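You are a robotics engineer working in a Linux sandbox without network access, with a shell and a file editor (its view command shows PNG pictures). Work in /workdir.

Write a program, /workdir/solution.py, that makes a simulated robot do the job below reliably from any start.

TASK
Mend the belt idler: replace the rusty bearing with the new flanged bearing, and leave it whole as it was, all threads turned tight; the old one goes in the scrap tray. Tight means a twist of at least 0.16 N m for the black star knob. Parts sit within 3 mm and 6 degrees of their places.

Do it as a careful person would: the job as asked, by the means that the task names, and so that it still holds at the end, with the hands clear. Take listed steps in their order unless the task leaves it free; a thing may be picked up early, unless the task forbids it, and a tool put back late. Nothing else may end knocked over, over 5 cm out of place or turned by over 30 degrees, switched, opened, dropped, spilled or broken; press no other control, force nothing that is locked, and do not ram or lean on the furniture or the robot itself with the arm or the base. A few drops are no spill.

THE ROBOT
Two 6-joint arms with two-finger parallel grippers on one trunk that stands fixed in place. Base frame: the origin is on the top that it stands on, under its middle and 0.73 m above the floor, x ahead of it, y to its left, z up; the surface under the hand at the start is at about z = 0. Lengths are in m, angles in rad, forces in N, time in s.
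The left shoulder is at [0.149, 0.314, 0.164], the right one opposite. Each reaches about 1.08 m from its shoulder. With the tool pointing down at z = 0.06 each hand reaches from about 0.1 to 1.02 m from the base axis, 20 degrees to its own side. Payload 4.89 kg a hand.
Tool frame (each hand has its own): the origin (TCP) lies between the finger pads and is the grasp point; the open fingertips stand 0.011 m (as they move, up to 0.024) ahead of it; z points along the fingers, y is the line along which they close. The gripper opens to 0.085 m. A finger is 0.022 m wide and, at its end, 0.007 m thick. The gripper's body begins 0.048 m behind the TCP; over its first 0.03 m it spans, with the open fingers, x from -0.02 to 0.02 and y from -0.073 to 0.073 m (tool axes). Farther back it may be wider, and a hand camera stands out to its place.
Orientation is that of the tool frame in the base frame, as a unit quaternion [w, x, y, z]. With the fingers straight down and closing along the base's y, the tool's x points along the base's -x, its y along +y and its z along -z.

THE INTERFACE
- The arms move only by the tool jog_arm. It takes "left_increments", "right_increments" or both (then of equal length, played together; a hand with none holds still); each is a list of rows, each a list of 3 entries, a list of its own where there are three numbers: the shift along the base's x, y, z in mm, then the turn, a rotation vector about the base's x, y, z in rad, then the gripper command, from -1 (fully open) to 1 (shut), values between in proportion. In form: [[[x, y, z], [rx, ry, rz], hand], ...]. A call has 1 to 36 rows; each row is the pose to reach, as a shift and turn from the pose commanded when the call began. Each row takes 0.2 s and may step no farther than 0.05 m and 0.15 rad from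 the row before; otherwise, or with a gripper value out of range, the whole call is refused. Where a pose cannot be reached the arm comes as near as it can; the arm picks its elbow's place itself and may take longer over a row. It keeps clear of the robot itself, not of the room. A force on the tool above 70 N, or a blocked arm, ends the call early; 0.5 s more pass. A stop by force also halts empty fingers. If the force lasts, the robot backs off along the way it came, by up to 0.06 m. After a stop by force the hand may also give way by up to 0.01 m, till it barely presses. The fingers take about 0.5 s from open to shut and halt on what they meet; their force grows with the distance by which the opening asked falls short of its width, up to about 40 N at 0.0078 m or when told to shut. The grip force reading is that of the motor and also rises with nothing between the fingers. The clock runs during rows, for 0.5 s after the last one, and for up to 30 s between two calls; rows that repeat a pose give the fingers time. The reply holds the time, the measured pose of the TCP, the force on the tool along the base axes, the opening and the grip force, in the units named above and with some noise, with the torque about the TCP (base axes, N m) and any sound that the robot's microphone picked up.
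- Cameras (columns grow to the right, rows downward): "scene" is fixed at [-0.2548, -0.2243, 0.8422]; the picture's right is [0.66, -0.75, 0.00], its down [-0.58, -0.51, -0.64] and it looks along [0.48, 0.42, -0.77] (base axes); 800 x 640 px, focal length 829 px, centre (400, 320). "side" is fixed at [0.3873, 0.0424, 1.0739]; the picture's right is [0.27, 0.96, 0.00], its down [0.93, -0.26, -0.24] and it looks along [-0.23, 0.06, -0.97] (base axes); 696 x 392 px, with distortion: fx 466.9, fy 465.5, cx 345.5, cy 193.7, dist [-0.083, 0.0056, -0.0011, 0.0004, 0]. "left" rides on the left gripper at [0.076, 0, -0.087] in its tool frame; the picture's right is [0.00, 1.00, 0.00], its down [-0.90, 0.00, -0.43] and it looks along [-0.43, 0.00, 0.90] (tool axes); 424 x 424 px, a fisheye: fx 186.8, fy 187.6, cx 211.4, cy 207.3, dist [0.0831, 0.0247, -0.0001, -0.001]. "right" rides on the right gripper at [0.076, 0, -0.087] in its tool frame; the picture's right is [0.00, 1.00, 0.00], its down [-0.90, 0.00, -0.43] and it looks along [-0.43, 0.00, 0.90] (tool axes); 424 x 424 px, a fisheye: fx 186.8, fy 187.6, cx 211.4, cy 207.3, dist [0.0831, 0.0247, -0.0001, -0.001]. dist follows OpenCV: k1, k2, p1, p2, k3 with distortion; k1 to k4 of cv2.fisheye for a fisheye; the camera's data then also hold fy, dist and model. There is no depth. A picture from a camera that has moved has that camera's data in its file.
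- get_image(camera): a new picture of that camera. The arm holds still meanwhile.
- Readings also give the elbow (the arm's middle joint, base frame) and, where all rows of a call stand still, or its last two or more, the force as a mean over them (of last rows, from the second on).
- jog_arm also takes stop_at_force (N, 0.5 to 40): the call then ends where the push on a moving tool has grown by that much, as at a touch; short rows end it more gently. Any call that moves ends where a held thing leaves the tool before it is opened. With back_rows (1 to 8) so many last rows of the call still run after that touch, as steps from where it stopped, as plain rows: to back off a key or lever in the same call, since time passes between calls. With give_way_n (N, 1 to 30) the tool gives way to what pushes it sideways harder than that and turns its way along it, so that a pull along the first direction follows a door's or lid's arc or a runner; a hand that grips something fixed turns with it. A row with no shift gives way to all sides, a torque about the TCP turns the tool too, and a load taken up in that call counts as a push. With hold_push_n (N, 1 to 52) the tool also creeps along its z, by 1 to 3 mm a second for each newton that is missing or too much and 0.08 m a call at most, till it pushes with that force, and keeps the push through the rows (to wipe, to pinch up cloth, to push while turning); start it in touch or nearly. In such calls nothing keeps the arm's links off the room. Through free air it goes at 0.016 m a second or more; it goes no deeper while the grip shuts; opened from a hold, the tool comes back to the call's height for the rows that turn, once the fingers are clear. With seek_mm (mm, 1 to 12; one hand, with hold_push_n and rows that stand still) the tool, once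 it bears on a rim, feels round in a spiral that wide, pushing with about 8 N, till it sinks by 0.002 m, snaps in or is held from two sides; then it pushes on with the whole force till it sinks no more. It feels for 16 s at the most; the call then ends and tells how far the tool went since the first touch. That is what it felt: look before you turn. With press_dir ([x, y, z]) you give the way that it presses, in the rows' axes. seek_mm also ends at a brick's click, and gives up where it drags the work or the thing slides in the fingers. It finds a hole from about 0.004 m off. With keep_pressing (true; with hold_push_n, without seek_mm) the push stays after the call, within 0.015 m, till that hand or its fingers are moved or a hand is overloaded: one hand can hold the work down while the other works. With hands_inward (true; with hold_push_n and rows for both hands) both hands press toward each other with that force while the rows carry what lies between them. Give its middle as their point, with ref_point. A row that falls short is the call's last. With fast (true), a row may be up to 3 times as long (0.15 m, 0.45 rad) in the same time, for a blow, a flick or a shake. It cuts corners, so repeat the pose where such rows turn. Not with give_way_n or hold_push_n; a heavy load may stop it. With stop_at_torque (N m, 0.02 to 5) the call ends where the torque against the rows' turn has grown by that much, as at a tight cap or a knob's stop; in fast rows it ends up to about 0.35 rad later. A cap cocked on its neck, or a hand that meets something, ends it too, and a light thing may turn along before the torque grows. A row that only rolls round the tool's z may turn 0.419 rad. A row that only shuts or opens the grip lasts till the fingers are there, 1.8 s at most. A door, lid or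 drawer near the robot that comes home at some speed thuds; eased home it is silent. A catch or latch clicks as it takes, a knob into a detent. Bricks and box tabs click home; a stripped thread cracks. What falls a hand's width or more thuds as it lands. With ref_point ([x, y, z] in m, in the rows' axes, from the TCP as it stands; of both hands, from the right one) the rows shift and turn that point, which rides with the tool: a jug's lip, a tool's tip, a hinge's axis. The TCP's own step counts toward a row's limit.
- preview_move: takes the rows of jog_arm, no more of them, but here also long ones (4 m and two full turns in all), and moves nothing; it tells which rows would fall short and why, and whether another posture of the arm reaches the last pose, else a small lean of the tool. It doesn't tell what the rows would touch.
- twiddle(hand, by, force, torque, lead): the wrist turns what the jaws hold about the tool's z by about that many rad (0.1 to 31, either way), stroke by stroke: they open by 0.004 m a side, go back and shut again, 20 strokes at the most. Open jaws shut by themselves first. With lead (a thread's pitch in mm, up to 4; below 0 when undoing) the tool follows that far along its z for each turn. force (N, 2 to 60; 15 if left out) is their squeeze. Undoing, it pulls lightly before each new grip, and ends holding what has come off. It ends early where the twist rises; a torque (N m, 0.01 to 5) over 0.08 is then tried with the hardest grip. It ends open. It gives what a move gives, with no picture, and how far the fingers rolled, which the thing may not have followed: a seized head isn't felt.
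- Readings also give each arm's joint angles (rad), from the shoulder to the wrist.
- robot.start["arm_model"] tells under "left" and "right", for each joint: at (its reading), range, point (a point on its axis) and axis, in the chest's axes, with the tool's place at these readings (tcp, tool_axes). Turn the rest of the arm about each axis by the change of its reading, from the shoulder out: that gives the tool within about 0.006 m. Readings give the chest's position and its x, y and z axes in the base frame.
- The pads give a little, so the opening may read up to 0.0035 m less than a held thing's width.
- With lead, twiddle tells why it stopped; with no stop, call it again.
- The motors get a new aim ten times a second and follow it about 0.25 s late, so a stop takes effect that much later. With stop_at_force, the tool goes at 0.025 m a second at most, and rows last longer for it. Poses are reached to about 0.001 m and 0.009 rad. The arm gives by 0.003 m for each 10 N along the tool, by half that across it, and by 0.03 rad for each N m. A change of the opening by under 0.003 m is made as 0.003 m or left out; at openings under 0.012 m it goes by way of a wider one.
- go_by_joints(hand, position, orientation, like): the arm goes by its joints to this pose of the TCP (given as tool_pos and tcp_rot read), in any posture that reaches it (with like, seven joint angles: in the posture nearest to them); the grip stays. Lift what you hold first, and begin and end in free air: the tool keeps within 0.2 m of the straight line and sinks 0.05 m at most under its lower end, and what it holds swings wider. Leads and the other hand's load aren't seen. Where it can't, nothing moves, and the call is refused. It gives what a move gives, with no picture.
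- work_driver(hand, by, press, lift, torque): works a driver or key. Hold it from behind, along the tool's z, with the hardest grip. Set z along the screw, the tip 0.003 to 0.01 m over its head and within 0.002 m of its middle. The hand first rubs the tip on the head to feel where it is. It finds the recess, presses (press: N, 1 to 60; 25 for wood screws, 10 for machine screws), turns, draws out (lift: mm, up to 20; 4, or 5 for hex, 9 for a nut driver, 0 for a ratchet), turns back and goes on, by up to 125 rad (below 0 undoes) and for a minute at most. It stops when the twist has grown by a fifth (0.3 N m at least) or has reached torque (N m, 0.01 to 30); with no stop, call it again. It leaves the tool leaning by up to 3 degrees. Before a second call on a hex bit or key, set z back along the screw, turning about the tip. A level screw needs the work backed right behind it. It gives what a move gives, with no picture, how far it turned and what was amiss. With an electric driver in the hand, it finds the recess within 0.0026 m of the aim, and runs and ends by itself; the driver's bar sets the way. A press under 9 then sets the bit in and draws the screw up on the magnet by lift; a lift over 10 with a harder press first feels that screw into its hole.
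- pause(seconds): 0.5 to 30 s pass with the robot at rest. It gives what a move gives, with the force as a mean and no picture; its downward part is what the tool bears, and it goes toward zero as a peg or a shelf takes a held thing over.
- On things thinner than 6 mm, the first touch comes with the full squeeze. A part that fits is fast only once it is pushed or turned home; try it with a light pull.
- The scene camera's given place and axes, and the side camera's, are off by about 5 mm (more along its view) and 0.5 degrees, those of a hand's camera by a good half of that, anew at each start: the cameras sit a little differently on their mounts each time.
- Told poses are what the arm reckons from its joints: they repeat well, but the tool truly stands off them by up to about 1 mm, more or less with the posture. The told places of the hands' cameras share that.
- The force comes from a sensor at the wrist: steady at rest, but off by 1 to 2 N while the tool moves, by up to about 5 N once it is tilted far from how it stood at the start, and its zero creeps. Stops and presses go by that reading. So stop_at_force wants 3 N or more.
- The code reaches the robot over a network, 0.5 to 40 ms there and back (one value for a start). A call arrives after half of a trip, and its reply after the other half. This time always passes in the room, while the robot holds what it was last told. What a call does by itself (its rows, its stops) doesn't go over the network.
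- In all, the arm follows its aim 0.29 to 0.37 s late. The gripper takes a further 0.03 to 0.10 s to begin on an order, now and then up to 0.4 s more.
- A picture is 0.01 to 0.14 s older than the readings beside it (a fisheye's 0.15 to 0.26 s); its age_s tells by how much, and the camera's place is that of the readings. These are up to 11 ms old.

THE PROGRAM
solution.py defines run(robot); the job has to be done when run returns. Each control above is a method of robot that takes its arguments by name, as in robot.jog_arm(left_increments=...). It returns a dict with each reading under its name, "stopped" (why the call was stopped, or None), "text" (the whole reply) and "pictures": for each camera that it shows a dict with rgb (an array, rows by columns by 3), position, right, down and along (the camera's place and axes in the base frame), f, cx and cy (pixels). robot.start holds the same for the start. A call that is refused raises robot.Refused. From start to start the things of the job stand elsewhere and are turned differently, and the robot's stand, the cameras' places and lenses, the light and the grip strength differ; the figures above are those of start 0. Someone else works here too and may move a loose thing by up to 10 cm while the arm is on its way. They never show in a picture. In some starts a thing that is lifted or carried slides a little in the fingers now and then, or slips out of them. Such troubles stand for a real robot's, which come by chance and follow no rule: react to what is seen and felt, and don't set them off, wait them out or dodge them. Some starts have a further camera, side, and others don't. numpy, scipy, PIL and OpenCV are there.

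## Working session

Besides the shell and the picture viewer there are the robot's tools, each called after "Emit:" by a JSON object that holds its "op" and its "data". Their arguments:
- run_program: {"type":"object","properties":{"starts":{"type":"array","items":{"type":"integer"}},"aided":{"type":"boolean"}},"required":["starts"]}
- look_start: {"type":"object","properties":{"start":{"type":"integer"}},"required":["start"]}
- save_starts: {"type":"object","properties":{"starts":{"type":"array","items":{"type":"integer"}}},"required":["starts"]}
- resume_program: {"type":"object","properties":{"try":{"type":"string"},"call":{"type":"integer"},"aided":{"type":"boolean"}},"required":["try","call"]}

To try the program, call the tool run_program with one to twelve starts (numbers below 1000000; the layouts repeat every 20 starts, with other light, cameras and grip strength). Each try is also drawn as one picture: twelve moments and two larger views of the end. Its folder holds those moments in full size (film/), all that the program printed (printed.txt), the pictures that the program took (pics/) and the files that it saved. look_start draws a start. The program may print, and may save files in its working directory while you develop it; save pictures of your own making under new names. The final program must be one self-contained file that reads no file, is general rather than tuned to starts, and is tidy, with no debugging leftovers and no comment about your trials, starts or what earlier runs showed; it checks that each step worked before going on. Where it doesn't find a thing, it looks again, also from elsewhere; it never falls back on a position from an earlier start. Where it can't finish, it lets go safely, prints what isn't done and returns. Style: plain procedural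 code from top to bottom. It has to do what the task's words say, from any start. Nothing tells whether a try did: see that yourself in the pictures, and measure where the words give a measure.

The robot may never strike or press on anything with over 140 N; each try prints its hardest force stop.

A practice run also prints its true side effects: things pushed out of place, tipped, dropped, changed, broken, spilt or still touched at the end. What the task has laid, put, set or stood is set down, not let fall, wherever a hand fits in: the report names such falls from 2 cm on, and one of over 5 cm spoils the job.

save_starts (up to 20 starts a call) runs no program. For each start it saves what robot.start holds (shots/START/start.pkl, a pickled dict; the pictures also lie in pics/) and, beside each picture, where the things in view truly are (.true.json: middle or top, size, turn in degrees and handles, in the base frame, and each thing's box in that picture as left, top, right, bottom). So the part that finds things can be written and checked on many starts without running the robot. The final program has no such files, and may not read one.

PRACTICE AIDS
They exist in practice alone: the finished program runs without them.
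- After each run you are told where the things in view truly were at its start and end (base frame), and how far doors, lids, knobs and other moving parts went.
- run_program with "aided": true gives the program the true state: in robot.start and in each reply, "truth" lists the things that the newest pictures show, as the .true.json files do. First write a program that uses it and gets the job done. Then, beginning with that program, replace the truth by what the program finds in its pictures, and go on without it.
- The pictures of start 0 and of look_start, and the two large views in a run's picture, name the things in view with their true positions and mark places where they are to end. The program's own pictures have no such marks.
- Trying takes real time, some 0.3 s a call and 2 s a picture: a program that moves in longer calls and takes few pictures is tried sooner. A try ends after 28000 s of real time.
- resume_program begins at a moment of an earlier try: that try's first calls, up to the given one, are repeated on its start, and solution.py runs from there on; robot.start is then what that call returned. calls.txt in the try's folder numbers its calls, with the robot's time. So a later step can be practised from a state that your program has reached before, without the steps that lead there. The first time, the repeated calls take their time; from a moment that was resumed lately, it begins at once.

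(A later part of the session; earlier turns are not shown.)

```bash
cd /workdir; python3 -c "
import pickle,json,glob
for i in range(20):
    s=pickle.load(open(f'shots/{i}/start.pkl','rb'))
    print('---',i,list(s['pictures']), s['left_tool_pos'], s['right_tool_pos'], s['chest position'], s['pictures']['scene']['position'],s['pictures']['scene']['along'])
    seen={}
    for f in sorted(glob.glob(f'shots/{i}/pics/*.true.json')):
        for t in json.load(open(f))['things']:
            k=(t['name'],tuple(t.get('centre',t.get('top'))))
            seen.setdefault(k,(t,[]))[1].append(f.split('_')[-1].split('.')[0]+('*' if 'box' in t else ''))
    for k,(t,c) in seen.items():
        print('  ',k,t['size'],t['yaw'],t.get('tilt'),t.get('foot_top_z'),c)
"
```

```text
--- 0 ['scene', 'right', 'left', 'side'] [0.4239, 0.5511, 0.3683] [0.5587, 0.0487, 0.3203] [0.0001, -0.0001, 0.1642] [-0.2548 -0.2243  0.8422] [ 0.4791  0.4183 -0.7717]
   ('flanged bearing', (0.112, 0.167, 0.01)) [0.042, 0.042, 0.02] 8.0 0 [0.0, 0.02] ['left', 'right', 'scene*', 'side*']
   ('idler drum', (0.235, 0.115, 0.073)) [0.056, 0.056, 0.05] -90.0 0 [0.048, 0.098] ['left*', 'right*', 'scene*', 'side*']
   ('flanged bearing', (0.235, 0.115, 0.098)) [0.042, 0.042, 0.02] -90.0 180 [0.088, 0.108] ['left*', 'right*', 'scene*', 'side*']
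   ('thrust collar', (0.235, 0.115, 0.114)) [0.029, 0.029, 0.012] -90.0 0 [0.108, 0.12] ['left*', 'right*', 'scene*', 'side']
   ('black star knob', (0.235, 0.115, 0.132)) [0.034, 0.03, 0.023] -90.0 0 [0.121, 0.144] ['left*', 'right', 'scene*', 'side*']
   ('rusty bearing', (0.235, 0.115, 0.048)) [0.042, 0.042, 0.02] -90.0 0 [0.038, 0.058] ['left*', 'right', 'scene', 'side']
   ('scrap tray', (0.159, -0.082, 0.004)) [0.134, 0.104] 158.0 None None ['left', 'right', 'scene', 'side']
   ('idler leaflet', (0.541, 0.063, 0.133)) [0.42, 0.193, 0.265] -100.0 0 [0.0, 0.265] ['left*', 'right*', 'scene*', 'side*']
   ('carton leaflet', (0.836, 0.285, 0.133)) [0.42, 0.193, 0.265] 90.0 0 [0.0, 0.265] ['left*', 'right*', 'scene*', 'side']
--- 1 ['scene', 'right', 'left', 'side'] [0.4558, 0.1323, 0.3979] [0.5171, -0.3621, 0.4268] [0.0001, 0.0001, 0.1641] [-0.0983 -0.0039  0.8385] [ 0.418  -0.0269 -0.908 ]
   ('flanged bearing', (0.188, -0.117, 0.01)) [0.042, 0.042, 0.02] 76.0 0 [0.0, 0.02] ['left*', 'right*', 'scene*', 'side*']
   ('idler drum', (0.185, 0.015, 0.073)) [0.056, 0.056, 0.05] -90.0 0 [0.048, 0.098] ['left*', 'right*', 'scene*', 'side*']
   ('flanged bearing', (0.185, 0.015, 0.098)) [0.042, 0.042, 0.02] -90.0 180 [0.088, 0.108] ['left*', 'right*', 'scene*', 'side*']
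   ('thrust collar', (0.185, 0.015, 0.114)) [0.029, 0.029, 0.012] -90.0 0 [0.108, 0.12] ['left*', 'right*', 'scene*', 'side']
   ('black star knob', (0.185, 0.015, 0.132)) [0.034, 0.03, 0.023] -90.0 0 [0.121, 0.144] ['left*', 'right*', 'scene*', 'side*']
   ('scrap tray', (0.353, -0.188, 0.004)) [0.134, 0.104] -122.0 None None ['left', 'right', 'scene', 'side']
   ('idler leaflet', (0.49, 0.145, 0.133)) [0.42, 0.193, 0.265] -89.0 0 [0.0, 0.265] ['left*', 'right*', 'scene*', 'side*']
--- 2 ['scene', 'right', 'left', 'side'] [0.4476, 0.4279, 0.3436] [0.4676, -0.0832, 0.3995] [0.0001, -0.0, 0.164] [-0.0328 -0.5826  0.6324] [ 0.4089  0.6378 -0.6527]
   ('flanged bearing', (0.317, 0.059, 0.01)) [0.042, 0.042, 0.02] 16.0 0 [0.0, 0.02] ['left*', 'right*', 'scene*', 'side*']
   ('idler drum', (0.235, 0.115, 0.073)) [0.056, 0.056, 0.05] -90.0 0 [0.048, 0.098] ['left*', 'right*', 'scene*', 'side*']
   ('flanged bearing', (0.235, 0.115, 0.098)) [0.042, 0.042, 0.02] -90.0 180 [0.088, 0.108] ['left*', 'right*', 'scene*', 'side*']
   ('thrust collar', (0.235, 0.115, 0.114)) [0.029, 0.029, 0.012] -90.0 0 [0.108, 0.12] ['left*', 'right*', 'scene*', 'side']
   ('black star knob', (0.235, 0.115, 0.132)) [0.034, 0.03, 0.023] -90.0 0 [0.121, 0.144] ['left*', 'right*', 'scene*', 'side*']
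   ('rusty bearing', (0.235, 0.115, 0.048)) [0.042, 0.042, 0.02] -90.0 0 [0.038, 0.058] ['left', 'right', 'scene*', 'side']
   ('scrap tray', (0.282, -0.143, 0.004)) [0.134, 0.104] 11.0 None None ['left', 'right', 'scene', 'side']
   ('idler leaflet', (0.584, 0.078, 0.133)) [0.42, 0.193, 0.265] -88.0 0 [0.0, 0.265] ['left*', 'right*', 'scene*', 'side*']
   ('scrap tray', (0.282, -0.143, 0.015)) [0.15, 0.12, 0.03] 11.0 0 [0.0, 0.03] ['left*', 'right*', 'scene*', 'side*']
--- 3 ['scene', 'right', 'left', 'side'] [0.5237, 0.2016, 0.3509] [0.5805, -0.1782, 0.3193] [0.0001, -0.0002, 0.1639] [ 0.871  -0.0126  0.8234] [-0.6875  0.0284 -0.7256]
   ('flanged bearing', (0.322, -0.016, 0.01)) [0.042, 0.042, 0.02] 101.0 0 [0.0, 0.02] ['left*', 'right*', 'scene*', 'side*']
   ('idler drum', (0.285, 0.065, 0.073)) [0.056, 0.056, 0.05] -90.0 0 [0.048, 0.098] ['left*', 'right*', 'scene*', 'side*']
   ('flanged bearing', (0.285, 0.065, 0.098)) [0.042, 0.042, 0.02] -90.0 180 [0.088, 0.108] ['left*', 'right*', 'scene*', 'side*']
   ('thrust collar', (0.285, 0.065, 0.114)) [0.029, 0.029, 0.012] -90.0 0 [0.108, 0.12] ['left*', 'right*', 'scene*', 'side']
   ('black star knob', (0.285, 0.065, 0.132)) [0.034, 0.03, 0.023] -90.0 0 [0.121, 0.144] ['left*', 'right*', 'scene*', 'side*']
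   ('scrap tray', (0.295, -0.244, 0.004)) [0.134, 0.104] -109.0 None None ['left', 'right', 'scene', 'side']
   ('idler leaflet', (0.595, 0.012, 0.133)) [0.42, 0.193, 0.265] -100.0 0 [0.0, 0.265] ['left*', 'right*', 'scene*', 'side*']
   ('scrap tray', (0.295, -0.244, 0.015)) [0.15, 0.12, 0.03] -109.0 0 [0.0, 0.03] ['left*', 'right*', 'scene*', 'side*']
--- 4 ['scene', 'right', 'left', 'side'] [0.4356, 0.5937, 0.3776] [0.3813, 0.0734, 0.3986] [-0.0001, -0.0, 0.1641] [ 0.4208 -0.5916  0.685 ] [-0.3347  0.7155 -0.6133]
   ('flanged bearing', (0.224, 0.248, 0.01)) [0.042, 0.042, 0.02] -19.0 0 [0.0, 0.02] ['left*', 'right*', 'scene*', 'side*']
   ('idler drum', (0.135, 0.115, 0.073)) [0.056, 0.056, 0.05] -90.0 0 [0.048, 0.098] ['left*', 'right*', 'scene*', 'side*']
   ('flanged bearing', (0.135, 0.115, 0.098)) [0.042, 0.042, 0.02] -90.0 180 [0.088, 0.108] ['left*', 'right*', 'scene*', 'side*']
   ('thrust collar', (0.135, 0.115, 0.114)) [0.029, 0.029, 0.012] -90.0 0 [0.108, 0.12] ['left*', 'right*', 'scene*', 'side']
   ('black star knob', (0.135, 0.115, 0.132)) [0.034, 0.03, 0.023] -90.0 0 [0.121, 0.144] ['left*', 'right*', 'scene*', 'side*']
   ('rusty bearing', (0.135, 0.115, 0.048)) [0.042, 0.042, 0.02] -90.0 0 [0.038, 0.058] ['left', 'right', 'scene*', 'side']
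   ('scrap tray', (0.177, -0.113, 0.004)) [0.134, 0.104] -66.0 None None ['left', 'right', 'scene', 'side']
   ('idler leaflet', (0.442, 0.166, 0.133)) [0.42, 0.193, 0.265] -90.0 0 [0.0, 0.265] ['left*', 'right*', 'scene*', 'side*']
--- 5 ['scene', 'right', 'left', 'side'] [0.4974, 0.3919, 0.3486] [0.3806, -0.0783, 0.4222] [0.0, -0.0001, 0.1641] [ 0.7351 -0.4232  0.7646] [-0.5265  0.5153 -0.6762]
   ('flanged bearing', (0.256, -0.023, 0.01)) [0.042, 0.042, 0.02] -19.0 0 [0.0, 0.02] ['left*', 'right*', 'scene*', 'side*']
   ('idler drum', (0.235, 0.115, 0.073)) [0.056, 0.056, 0.05] -90.0 0 [0.048, 0.098] ['left*', 'right*', 'scene*', 'side*']
   ('flanged bearing', (0.235, 0.115, 0.098)) [0.042, 0.042, 0.02] -90.0 180 [0.088, 0.108] ['left*', 'right*', 'scene*', 'side*']
   ('thrust collar', (0.235, 0.115, 0.114)) [0.029, 0.029, 0.012] -90.0 0 [0.108, 0.12] ['left*', 'right*', 'scene*', 'side*']
   ('black star knob', (0.235, 0.115, 0.132)) [0.034, 0.03, 0.023] -90.0 0 [0.121, 0.144] ['left*', 'right*', 'scene*', 'side*']
   ('rusty bearing', (0.235, 0.115, 0.048)) [0.042, 0.042, 0.02] -90.0 0 [0.038, 0.058] ['left', 'right', 'scene*', 'side']
   ('scrap tray', (0.237, -0.191, 0.004)) [0.134, 0.104] 167.0 None None ['left', 'right', 'scene', 'side']
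   ('idler leaflet', (0.474, 0.157, 0.133)) [0.42, 0.193, 0.265] -73.0 0 [0.0, 0.265] ['left*', 'right*', 'scene*', 'side*']
--- 6 ['scene', 'right', 'left', 'side'] [0.5249, 0.3054, 0.3233] [0.5342, -0.1731, 0.3619] [-0.0001, 0.0, 0.164] [-0.2421 -0.2341  0.8789] [ 0.5779  0.3018 -0.7583]
   ('flanged bearing', (0.293, -0.066, 0.01)) [0.042, 0.042, 0.02] -62.0 0 [0.0, 0.02] ['left*', 'right*', 'scene*', 'side*']
   ('idler drum', (0.285, 0.065, 0.073)) [0.056, 0.056, 0.05] -90.0 0 [0.048, 0.098] ['left*', 'right*', 'scene*', 'side*']
   ('flanged bearing', (0.285, 0.065, 0.098)) [0.042, 0.042, 0.02] -90.0 180 [0.088, 0.108] ['left*', 'right*', 'scene*', 'side*']
   ('thrust collar', (0.285, 0.065, 0.114)) [0.029, 0.029, 0.012] -90.0 0 [0.108, 0.12] ['left*', 'right*', 'scene*', 'side']
   ('black star knob', (0.285, 0.065, 0.132)) [0.034, 0.03, 0.023] -90.0 0 [0.121, 0.144] ['left*', 'right*', 'scene*', 'side*']
   ('scrap tray', (0.157, -0.08, 0.004)) [0.134, 0.104] 167.0 None None ['left', 'right', 'scene', 'side']
   ('idler leaflet', (0.582, 0.097, 0.133)) [0.42, 0.193, 0.265] -106.0 0 [0.0, 0.265] ['left*', 'right*', 'scene*', 'side*']
   ('carton leaflet', (0.886, 0.235, 0.133)) [0.42, 0.193, 0.265] 90.0 0 [0.0, 0.265] ['left*', 'right*', 'scene*', 'side*']
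--- 7 ['scene', 'right', 'left', 'side'] [0.4766, 0.2976, 0.3351] [0.5407, -0.1485, 0.3509] [0.0001, 0.0001, 0.164] [-0.2894 -0.2587  0.8365] [ 0.571   0.4193 -0.7058]
   ('flanged bearing', (0.182, -0.067, 0.01)) [0.042, 0.042, 0.02] 128.0 0 [0.0, 0.02] ['left*', 'right*', 'scene*', 'side*']
   ('idler drum', (0.235, 0.115, 0.073)) [0.056, 0.056, 0.05] -90.0 0 [0.048, 0.098] ['left*', 'right*', 'scene*', 'side*']
   ('flanged bearing', (0.235, 0.115, 0.098)) [0.042, 0.042, 0.02] -90.0 180 [0.088, 0.108] ['left*', 'right*', 'scene*', 'side*']
   ('thrust collar', (0.235, 0.115, 0.114)) [0.029, 0.029, 0.012] -90.0 0 [0.108, 0.12] ['left*', 'right*', 'scene*', 'side']
   ('black star knob', (0.235, 0.115, 0.132)) [0.034, 0.03, 0.023] -90.0 0 [0.121, 0.144] ['left*', 'right*', 'scene*', 'side*']
   ('scrap tray', (0.279, -0.197, 0.004)) [0.134, 0.104] -95.0 None None ['left', 'right', 'scene', 'side']
   ('idler leaflet', (0.494, 0.248, 0.133)) [0.42, 0.193, 0.265] -103.0 0 [0.0, 0.265] ['left*', 'right*', 'scene*', 'side*']
   ('scrap tray', (0.279, -0.197, 0.015)) [0.15, 0.12, 0.03] -95.0 0 [0.0, 0.03] ['left*', 'right*', 'scene*', 'side*']
   ('carton leaflet', (0.836, 0.285, 0.133)) [0.42, 0.193, 0.265] 90.0 0 [0.0, 0.265] ['left*', 'right*', 'scene*', 'side*']
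--- 8 ['scene', 'right', 'left', 'side'] [0.462, 0.3193, 0.4183] [0.5539, -0.0892, 0.3189] [0.0001, 0.0001, 0.1641] [1.1479 0.0969 1.097 ] [-0.7087 -0.0287 -0.7049]
   ('flanged bearing', (0.329, 0.008, 0.01)) [0.042, 0.042, 0.02] -84.0 0 [0.0, 0.02] ['left*', 'right*', 'scene*', 'side*']
   ('idler drum', (0.235, 0.115, 0.073)) [0.056, 0.056, 0.05] -90.0 0 [0.048, 0.098] ['left*', 'right*', 'scene*', 'side*']
   ('flanged bearing', (0.235, 0.115, 0.098)) [0.042, 0.042, 0.02] -90.0 180 [0.088, 0.108] ['left*', 'right*', 'scene*', 'side*']
   ('thrust collar', (0.235, 0.115, 0.114)) [0.029, 0.029, 0.012] -90.0 0 [0.108, 0.12] ['left*', 'right*', 'scene*', 'side*']
   ('black star knob', (0.235, 0.115, 0.132)) [0.034, 0.03, 0.023] -90.0 0 [0.121, 0.144] ['left*', 'right', 'scene*', 'side*']
   ('rusty bearing', (0.235, 0.115, 0.048)) [0.042, 0.042, 0.02] -90.0 0 [0.038, 0.058] ['left', 'right*', 'scene', 'side']
   ('scrap tray', (0.388, -0.209, 0.004)) [0.134, 0.104] -114.0 None None ['left', 'right', 'scene', 'side']
   ('idler leaflet', (0.572, 0.251, 0.133)) [0.42, 0.193, 0.265] -82.0 0 [0.0, 0.265] ['left*', 'right*', 'scene*', 'side*']
   ('scrap tray', (0.388, -0.209, 0.015)) [0.15, 0.12, 0.03] -114.0 0 [0.0, 0.03] ['left*', 'right*', 'scene*', 'side*']
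--- 9 ['scene', 'right', 'left', 'side'] [0.522, 0.4957, 0.3722] [0.5605, -0.0273, 0.3324] [-0.0, 0.0, 0.164] [-0.3168 -0.4299  0.8532] [ 0.5807  0.531  -0.6171]
   ('flanged bearing', (0.132, 0.165, 0.01)) [0.042, 0.042, 0.02] -144.0 0 [0.0, 0.02] ['left*', 'right', 'scene*', 'side*']
   ('idler drum', (0.235, 0.115, 0.073)) [0.056, 0.056, 0.05] -90.0 0 [0.048, 0.098] ['left*', 'right*', 'scene*', 'side*']
   ('flanged bearing', (0.235, 0.115, 0.098)) [0.042, 0.042, 0.02] -90.0 180 [0.088, 0.108] ['left*', 'right*', 'scene*', 'side*']
   ('thrust collar', (0.235, 0.115, 0.114)) [0.029, 0.029, 0.012] -90.0 0 [0.108, 0.12] ['left*', 'right*', 'scene*', 'side']
   ('black star knob', (0.235, 0.115, 0.132)) [0.034, 0.03, 0.023] -90.0 0 [0.121, 0.144] ['left*', 'right', 'scene*', 'side*']
   ('rusty bearing', (0.235, 0.115, 0.048)) [0.042, 0.042, 0.02] -90.0 0 [0.038, 0.058] ['left*', 'right', 'scene*', 'side']
   ('scrap tray', (0.321, -0.246, 0.004)) [0.134, 0.104] -109.0 None None ['left', 'right', 'scene', 'side']
   ('idler leaflet', (0.515, 0.175, 0.133)) [0.42, 0.193, 0.265] -99.0 0 [0.0, 0.265] ['left*', 'right*', 'scene*', 'side*']
--- 10 ['scene', 'right', 'left', 'side'] [0.6163, 0.389, 0.3289] [0.5506, -0.1064, 0.3269] [0.0001, 0.0001, 0.1638] [-0.3667 -0.6736  1.5487] [ 0.4299  0.4452 -0.7855]
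   ('flanged bearing', (0.317, 0.138, 0.01)) [0.042, 0.042, 0.02] 127.0 0 [0.0, 0.02] ['left*', 'right*', 'scene*', 'side*']
   ('idler drum', (0.185, 0.065, 0.073)) [0.056, 0.056, 0.05] -90.0 0 [0.048, 0.098] ['left', 'right*', 'scene*', 'side*']
   ('flanged bearing', (0.185, 0.065, 0.098)) [0.042, 0.042, 0.02] -90.0 180 [0.088, 0.108] ['left', 'right', 'scene*', 'side*']
   ('thrust collar', (0.185, 0.065, 0.114)) [0.029, 0.029, 0.012] -90.0 0 [0.108, 0.12] ['left', 'right', 'scene*', 'side']
   ('black star knob', (0.185, 0.065, 0.132)) [0.034, 0.03, 0.023] -90.0 0 [0.121, 0.144] ['left', 'right', 'scene*', 'side*']
   ('rusty bearing', (0.185, 0.065, 0.048)) [0.042, 0.042, 0.02] -90.0 0 [0.038, 0.058] ['left', 'right*', 'scene', 'side']
   ('scrap tray', (0.219, -0.121, 0.004)) [0.134, 0.104] -56.0 None None ['left', 'right', 'scene', 'side']
   ('idler leaflet', (0.487, 0.018, 0.133)) [0.42, 0.193, 0.265] -92.0 0 [0.0, 0.265] ['left*', 'right*', 'scene*', 'side*']
   ('carton leaflet', (0.786, 0.235, 0.133)) [0.42, 0.193, 0.265] 90.0 0 [0.0, 0.265] ['left*', 'right*', 'scene*', 'side*']
--- 11 ['scene', 'right', 'left', 'side'] [0.5046, 0.2451, 0.3649] [0.3796, -0.0819, 0.4286] [-0.0, -0.0, 0.164] [-0.1009 -0.3862  0.8686] [ 0.4658  0.5724 -0.6748]
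   ('flanged bearing', (0.369, 0.04, 0.01)) [0.042, 0.042, 0.02] -19.0 0 [0.0, 0.02] ['left*', 'right*', 'scene*', 'side*']
   ('idler drum', (0.285, 0.065, 0.073)) [0.056, 0.056, 0.05] -90.0 0 [0.048, 0.098] ['left*', 'right*', 'scene*', 'side*']
   ('flanged bearing', (0.285, 0.065, 0.098)) [0.042, 0.042, 0.02] -90.0 180 [0.088, 0.108] ['left*', 'right*', 'scene*', 'side*']
   ('thrust collar', (0.285, 0.065, 0.114)) [0.029, 0.029, 0.012] -90.0 0 [0.108, 0.12] ['left*', 'right*', 'scene*', 'side']
   ('black star knob', (0.285, 0.065, 0.132)) [0.034, 0.03, 0.023] -90.0 0 [0.121, 0.144] ['left*', 'right*', 'scene*', 'side*']
   ('scrap tray', (0.17, -0.104, 0.004)) [0.134, 0.104] -77.0 None None ['left', 'right', 'scene', 'side']
   ('idler leaflet', (0.594, 0.04, 0.133)) [0.42, 0.193, 0.265] -93.0 0 [0.0, 0.265] ['left*', 'right*', 'scene*', 'side*']
--- 12 ['scene', 'right', 'left', 'side'] [0.431, 0.3593, 0.4079] [0.5491, -0.1138, 0.3513] [0.0001, -0.0001, 0.1639] [-0.0468  0.456   0.918 ] [ 0.4677 -0.4225 -0.7764]
   ('flanged bearing', (0.283, 0.008, 0.01)) [0.042, 0.042, 0.02] 45.0 0 [0.0, 0.02] ['left*', 'right*', 'scene*', 'side*']
   ('idler drum', (0.235, 0.115, 0.073)) [0.056, 0.056, 0.05] -90.0 0 [0.048, 0.098] ['left*', 'right*', 'scene*', 'side*']
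   ('flanged bearing', (0.235, 0.115, 0.098)) [0.042, 0.042, 0.02] -90.0 180 [0.088, 0.108] ['left*', 'right*', 'scene*', 'side*']
   ('thrust collar', (0.235, 0.115, 0.114)) [0.029, 0.029, 0.012] -90.0 0 [0.108, 0.12] ['left*', 'right*', 'scene*', 'side']
   ('black star knob', (0.235, 0.115, 0.132)) [0.034, 0.03, 0.023] -90.0 0 [0.121, 0.144] ['left*', 'right*', 'scene*', 'side*']
   ('scrap tray', (0.174, -0.164, 0.004)) [0.134, 0.104] -62.0 None None ['left', 'right', 'scene', 'side']
   ('idler leaflet', (0.504, 0.074, 0.133)) [0.42, 0.193, 0.265] -96.0 0 [0.0, 0.265] ['left*', 'right*', 'scene*', 'side*']
--- 13 ['scene', 'right', 'left', 'side'] [0.4816, 0.3772, 0.4109] [0.5439, -0.1368, 0.3524] [0.0, -0.0, 0.164] [0.7159 0.3807 0.906 ] [-0.4877 -0.3359 -0.8058]
   ('flanged bearing', (0.284, -0.006, 0.01)) [0.042, 0.042, 0.02] -147.0 0 [0.0, 0.02] ['left*', 'right*', 'scene*', 'side*']
   ('idler drum', (0.235, 0.115, 0.073)) [0.056, 0.056, 0.05] -90.0 0 [0.048, 0.098] ['left*', 'right*', 'scene*', 'side*']
   ('flanged bearing', (0.235, 0.115, 0.098)) [0.042, 0.042, 0.02] -90.0 180 [0.088, 0.108] ['left*', 'right*', 'scene*', 'side*']
   ('thrust collar', (0.235, 0.115, 0.114)) [0.029, 0.029, 0.012] -90.0 0 [0.108, 0.12] ['left*', 'right*', 'scene*', 'side']
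   ('black star knob', (0.235, 0.115, 0.132)) [0.034, 0.03, 0.023] -90.0 0 [0.121, 0.144] ['left*', 'right*', 'scene*', 'side*']
   ('scrap tray', (0.281, -0.206, 0.004)) [0.134, 0.104] -106.0 None None ['left', 'right', 'scene', 'side']
   ('idler leaflet', (0.54, 0.129, 0.133)) [0.42, 0.193, 0.265] -94.0 0 [0.0, 0.265] ['left*', 'right*', 'scene*', 'side*']
   ('scrap tray', (0.281, -0.206, 0.015)) [0.15, 0.12, 0.03] -106.0 0 [0.0, 0.03] ['left*', 'right*', 'scene*', 'side*']
--- 14 ['scene', 'right', 'left', 'side'] [0.5637, 0.4425, 0.3989] [0.5547, -0.0842, 0.3605] [0.0, 0.0001, 0.164] [ 0.5519 -0.6933  0.7574] [-0.3652  0.6481 -0.6683]
   ('flanged bearing', (0.254, -0.034, 0.01)) [0.042, 0.042, 0.02] 91.0 0 [0.0, 0.02] ['left*', 'right*', 'scene*', 'side*']
   ('idler drum', (0.235, 0.115, 0.073)) [0.056, 0.056, 0.05] -90.0 0 [0.048, 0.098] ['left*', 'right*', 'scene*', 'side*']
   ('flanged bearing', (0.235, 0.115, 0.098)) [0.042, 0.042, 0.02] -90.0 180 [0.088, 0.108] ['left*', 'right*', 'scene*', 'side*']
   ('thrust collar', (0.235, 0.115, 0.114)) [0.029, 0.029, 0.012] -90.0 0 [0.108, 0.12] ['left*', 'right*', 'scene*', 'side']
   ('black star knob', (0.235, 0.115, 0.132)) [0.034, 0.03, 0.023] -90.0 0 [0.121, 0.144] ['left*', 'right*', 'scene*', 'side*']
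   ('rusty bearing', (0.235, 0.115, 0.048)) [0.042, 0.042, 0.02] -90.0 0 [0.038, 0.058] ['left', 'right', 'scene*', 'side']
   ('scrap tray', (0.194, -0.241, 0.004)) [0.134, 0.104] -61.0 None None ['left', 'right', 'scene', 'side']
   ('idler leaflet', (0.573, 0.246, 0.133)) [0.42, 0.193, 0.265] -82.0 0 [0.0, 0.265] ['left*', 'right*', 'scene*', 'side*']
--- 15 ['scene', 'right', 'left', 'side'] [0.4439, 0.3435, 0.3949] [0.5593, -0.0451, 0.3317] [0.0, 0.0002, 0.164] [-0.3224 -0.248   0.7967] [ 0.6047  0.3973 -0.6903]
   ('flanged bearing', (0.342, 0.111, 0.01)) [0.042, 0.042, 0.02] -141.0 0 [0.0, 0.02] ['left*', 'right*', 'scene*', 'side*']
   ('idler drum', (0.235, 0.115, 0.073)) [0.056, 0.056, 0.05] -90.0 0 [0.048, 0.098] ['left*', 'right*', 'scene*', 'side*']
   ('flanged bearing', (0.235, 0.115, 0.098)) [0.042, 0.042, 0.02] -90.0 180 [0.088, 0.108] ['left*', 'right*', 'scene*', 'side*']
   ('thrust collar', (0.235, 0.115, 0.114)) [0.029, 0.029, 0.012] -90.0 0 [0.108, 0.12] ['left*', 'right*', 'scene*', 'side*']
   ('black star knob', (0.235, 0.115, 0.132)) [0.034, 0.03, 0.023] -90.0 0 [0.121, 0.144] ['left*', 'right*', 'scene*', 'side*']
   ('scrap tray', (0.166, -0.193, 0.004)) [0.134, 0.104] -114.0 None None ['left', 'right', 'scene', 'side']
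   ('idler leaflet', (0.543, 0.086, 0.133)) [0.42, 0.193, 0.265] -107.0 0 [0.0, 0.265] ['left*', 'right*', 'scene*', 'side*']
--- 16 ['scene', 'right', 'left', 'side'] [0.4749, 0.0124, 0.4065] [0.5147, -0.3787, 0.4018] [-0.0, -0.0001, 0.164] [0.776  0.2892 0.8426] [-0.4621 -0.4384 -0.7709]
   ('flanged bearing', (0.016, -0.123, 0.01)) [0.042, 0.042, 0.02] 57.0 0 [0.0, 0.02] ['left*', 'right', 'scene*', 'side*']
   ('idler drum', (0.235, 0.015, 0.073)) [0.056, 0.056, 0.05] -90.0 0 [0.048, 0.098] ['left*', 'right*', 'scene*', 'side*']
   ('flanged bearing', (0.235, 0.015, 0.098)) [0.042, 0.042, 0.02] -90.0 180 [0.088, 0.108] ['left*', 'right*', 'scene*', 'side*']
   ('thrust collar', (0.235, 0.015, 0.114)) [0.029, 0.029, 0.012] -90.0 0 [0.108, 0.12] ['left*', 'right*', 'scene*', 'side']
   ('black star knob', (0.235, 0.015, 0.132)) [0.034, 0.03, 0.023] -90.0 0 [0.121, 0.144] ['left*', 'right*', 'scene*', 'side*']
   ('rusty bearing', (0.235, 0.015, 0.048)) [0.042, 0.042, 0.02] -90.0 0 [0.038, 0.058] ['left', 'right*', 'scene', 'side']
   ('scrap tray', (0.248, -0.347, 0.004)) [0.134, 0.104] -71.0 None None ['left', 'right', 'scene', 'side']
   ('idler leaflet', (0.454, 0.124, 0.133)) [0.42, 0.193, 0.265] -93.0 0 [0.0, 0.265] ['left*', 'right*', 'scene*', 'side*']
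--- 17 ['scene', 'right', 'left', 'side'] [0.5973, 0.3541, 0.3805] [0.5445, -0.137, 0.351] [-0.0001, -0.0, 0.1638] [-0.3305 -0.5083  0.7151] [ 0.6768  0.5259 -0.5152]
   ('flanged bearing', (0.169, -0.093, 0.01)) [0.042, 0.042, 0.02] 56.0 0 [0.0, 0.02] ['left*', 'right*', 'scene*', 'side*']
   ('idler drum', (0.235, 0.115, 0.073)) [0.056, 0.056, 0.05] -90.0 0 [0.048, 0.098] ['left*', 'right*', 'scene*', 'side*']
   ('flanged bearing', (0.235, 0.115, 0.098)) [0.042, 0.042, 0.02] -90.0 180 [0.088, 0.108] ['left*', 'right*', 'scene*', 'side*']
   ('thrust collar', (0.235, 0.115, 0.114)) [0.029, 0.029, 0.012] -90.0 0 [0.108, 0.12] ['left*', 'right*', 'scene*', 'side']
   ('black star knob', (0.235, 0.115, 0.132)) [0.034, 0.03, 0.023] -90.0 0 [0.121, 0.144] ['left*', 'right*', 'scene*', 'side*']
   ('rusty bearing', (0.235, 0.115, 0.048)) [0.042, 0.042, 0.02] -90.0 0 [0.038, 0.058] ['left', 'right', 'scene*', 'side']
   ('scrap tray', (0.325, -0.227, 0.004)) [0.134, 0.104] -114.0 None None ['left', 'right', 'scene', 'side']
   ('idler leaflet', (0.561, 0.219, 0.133)) [0.42, 0.193, 0.265] -95.0 0 [0.0, 0.265] ['left*', 'right*', 'scene*', 'side*']
   ('carton leaflet', (0.836, 0.285, 0.133)) [0.42, 0.193, 0.265] 90.0 0 [0.0, 0.265] ['left*', 'right*', 'scene*', 'side*']
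   ('scrap tray', (0.325, -0.227, 0.015)) [0.15, 0.12, 0.03] -114.0 0 [0.0, 0.03] ['left*', 'right*', 'scene*', 'side*']
--- 18 ['scene', 'right', 'left', 'side'] [0.4484, 0.5096, 0.3365] [0.3833, 0.0617, 0.4042] [0.0001, -0.0, 0.1642] [-0.5713 -0.2798  1.0859] [ 0.6145  0.3228 -0.7199]
   ('flanged bearing', (0.12, 0.148, 0.01)) [0.042, 0.042, 0.02] 115.0 0 [0.0, 0.02] ['left*', 'right*', 'scene*', 'side*']
   ('idler drum', (0.235, 0.115, 0.073)) [0.056, 0.056, 0.05] -90.0 0 [0.048, 0.098] ['left*', 'right*', 'scene*', 'side*']
   ('flanged bearing', (0.235, 0.115, 0.098)) [0.042, 0.042, 0.02] -90.0 180 [0.088, 0.108] ['left*', 'right*', 'scene*', 'side*']
   ('thrust collar', (0.235, 0.115, 0.114)) [0.029, 0.029, 0.012] -90.0 0 [0.108, 0.12] ['left*', 'right', 'scene*', 'side']
   ('black star knob', (0.235, 0.115, 0.132)) [0.034, 0.03, 0.023] -90.0 0 [0.121, 0.144] ['left*', 'right*', 'scene*', 'side*']
   ('rusty bearing', (0.235, 0.115, 0.048)) [0.042, 0.042, 0.02] -90.0 0 [0.038, 0.058] ['left*', 'right', 'scene', 'side']
   ('scrap tray', (0.148, -0.046, 0.004)) [0.134, 0.104] 7.0 None None ['left', 'right', 'scene', 'side']
   ('idler leaflet', (0.511, 0.035, 0.133)) [0.42, 0.193, 0.265] -103.0 0 [0.0, 0.265] ['left*', 'right*', 'scene*', 'side*']
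--- 19 ['scene', 'right', 'left', 'side'] [0.564, 0.4404, 0.3897] [0.4545, -0.1376, 0.4026] [-0.0, 0.0001, 0.1641] [0.868  0.4149 0.8548] [-0.6333 -0.3677 -0.681 ]
   ('flanged bearing', (0.239, 0.035, 0.01)) [0.042, 0.042, 0.02] 138.0 0 [0.0, 0.02] ['left*', 'right*', 'scene*', 'side*']
   ('idler drum', (0.135, 0.065, 0.073)) [0.056, 0.056, 0.05] -90.0 0 [0.048, 0.098] ['left*', 'right*', 'scene*', 'side*']
   ('flanged bearing', (0.135, 0.065, 0.098)) [0.042, 0.042, 0.02] -90.0 180 [0.088, 0.108] ['left', 'right*', 'scene*', 'side*']
   ('thrust collar', (0.135, 0.065, 0.114)) [0.029, 0.029, 0.012] -90.0 0 [0.108, 0.12] ['left', 'right*', 'scene*', 'side*']
   ('black star knob', (0.135, 0.065, 0.132)) [0.034, 0.03, 0.023] -90.0 0 [0.121, 0.144] ['left', 'right*', 'scene*', 'side*']
   ('rusty bearing', (0.135, 0.065, 0.048)) [0.042, 0.042, 0.02] -90.0 0 [0.038, 0.058] ['left*', 'right', 'scene*', 'side']
   ('scrap tray', (0.218, -0.167, 0.004)) [0.134, 0.104] -81.0 None None ['left', 'right', 'scene', 'side']
   ('carton leaflet', (0.736, 0.235, 0.133)) [0.42, 0.193, 0.265] 90.0 0 [0.0, 0.265] ['left*', 'right*', 'scene*', 'side*']
   ('idler leaflet', (0.455, 0.159, 0.133)) [0.42, 0.193, 0.265] -85.0 0 [0.0, 0.265] ['left*', 'right*', 'scene*', 'side*']
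```

```bash
cd /workdir; mkdir -p tmp; python3 -c "
import cv2,numpy as np
for j in range(5):
    ims=[cv2.imread(f'shots/{i}/pics/000_scene.png') for i in range(4*j,4*j+4)]
    cv2.imwrite(f'tmp/sc{j}.png',np.vstack([np.hstack(ims[:2]),np.hstack(ims[2:])]))
"
```

```text
(no output)
```

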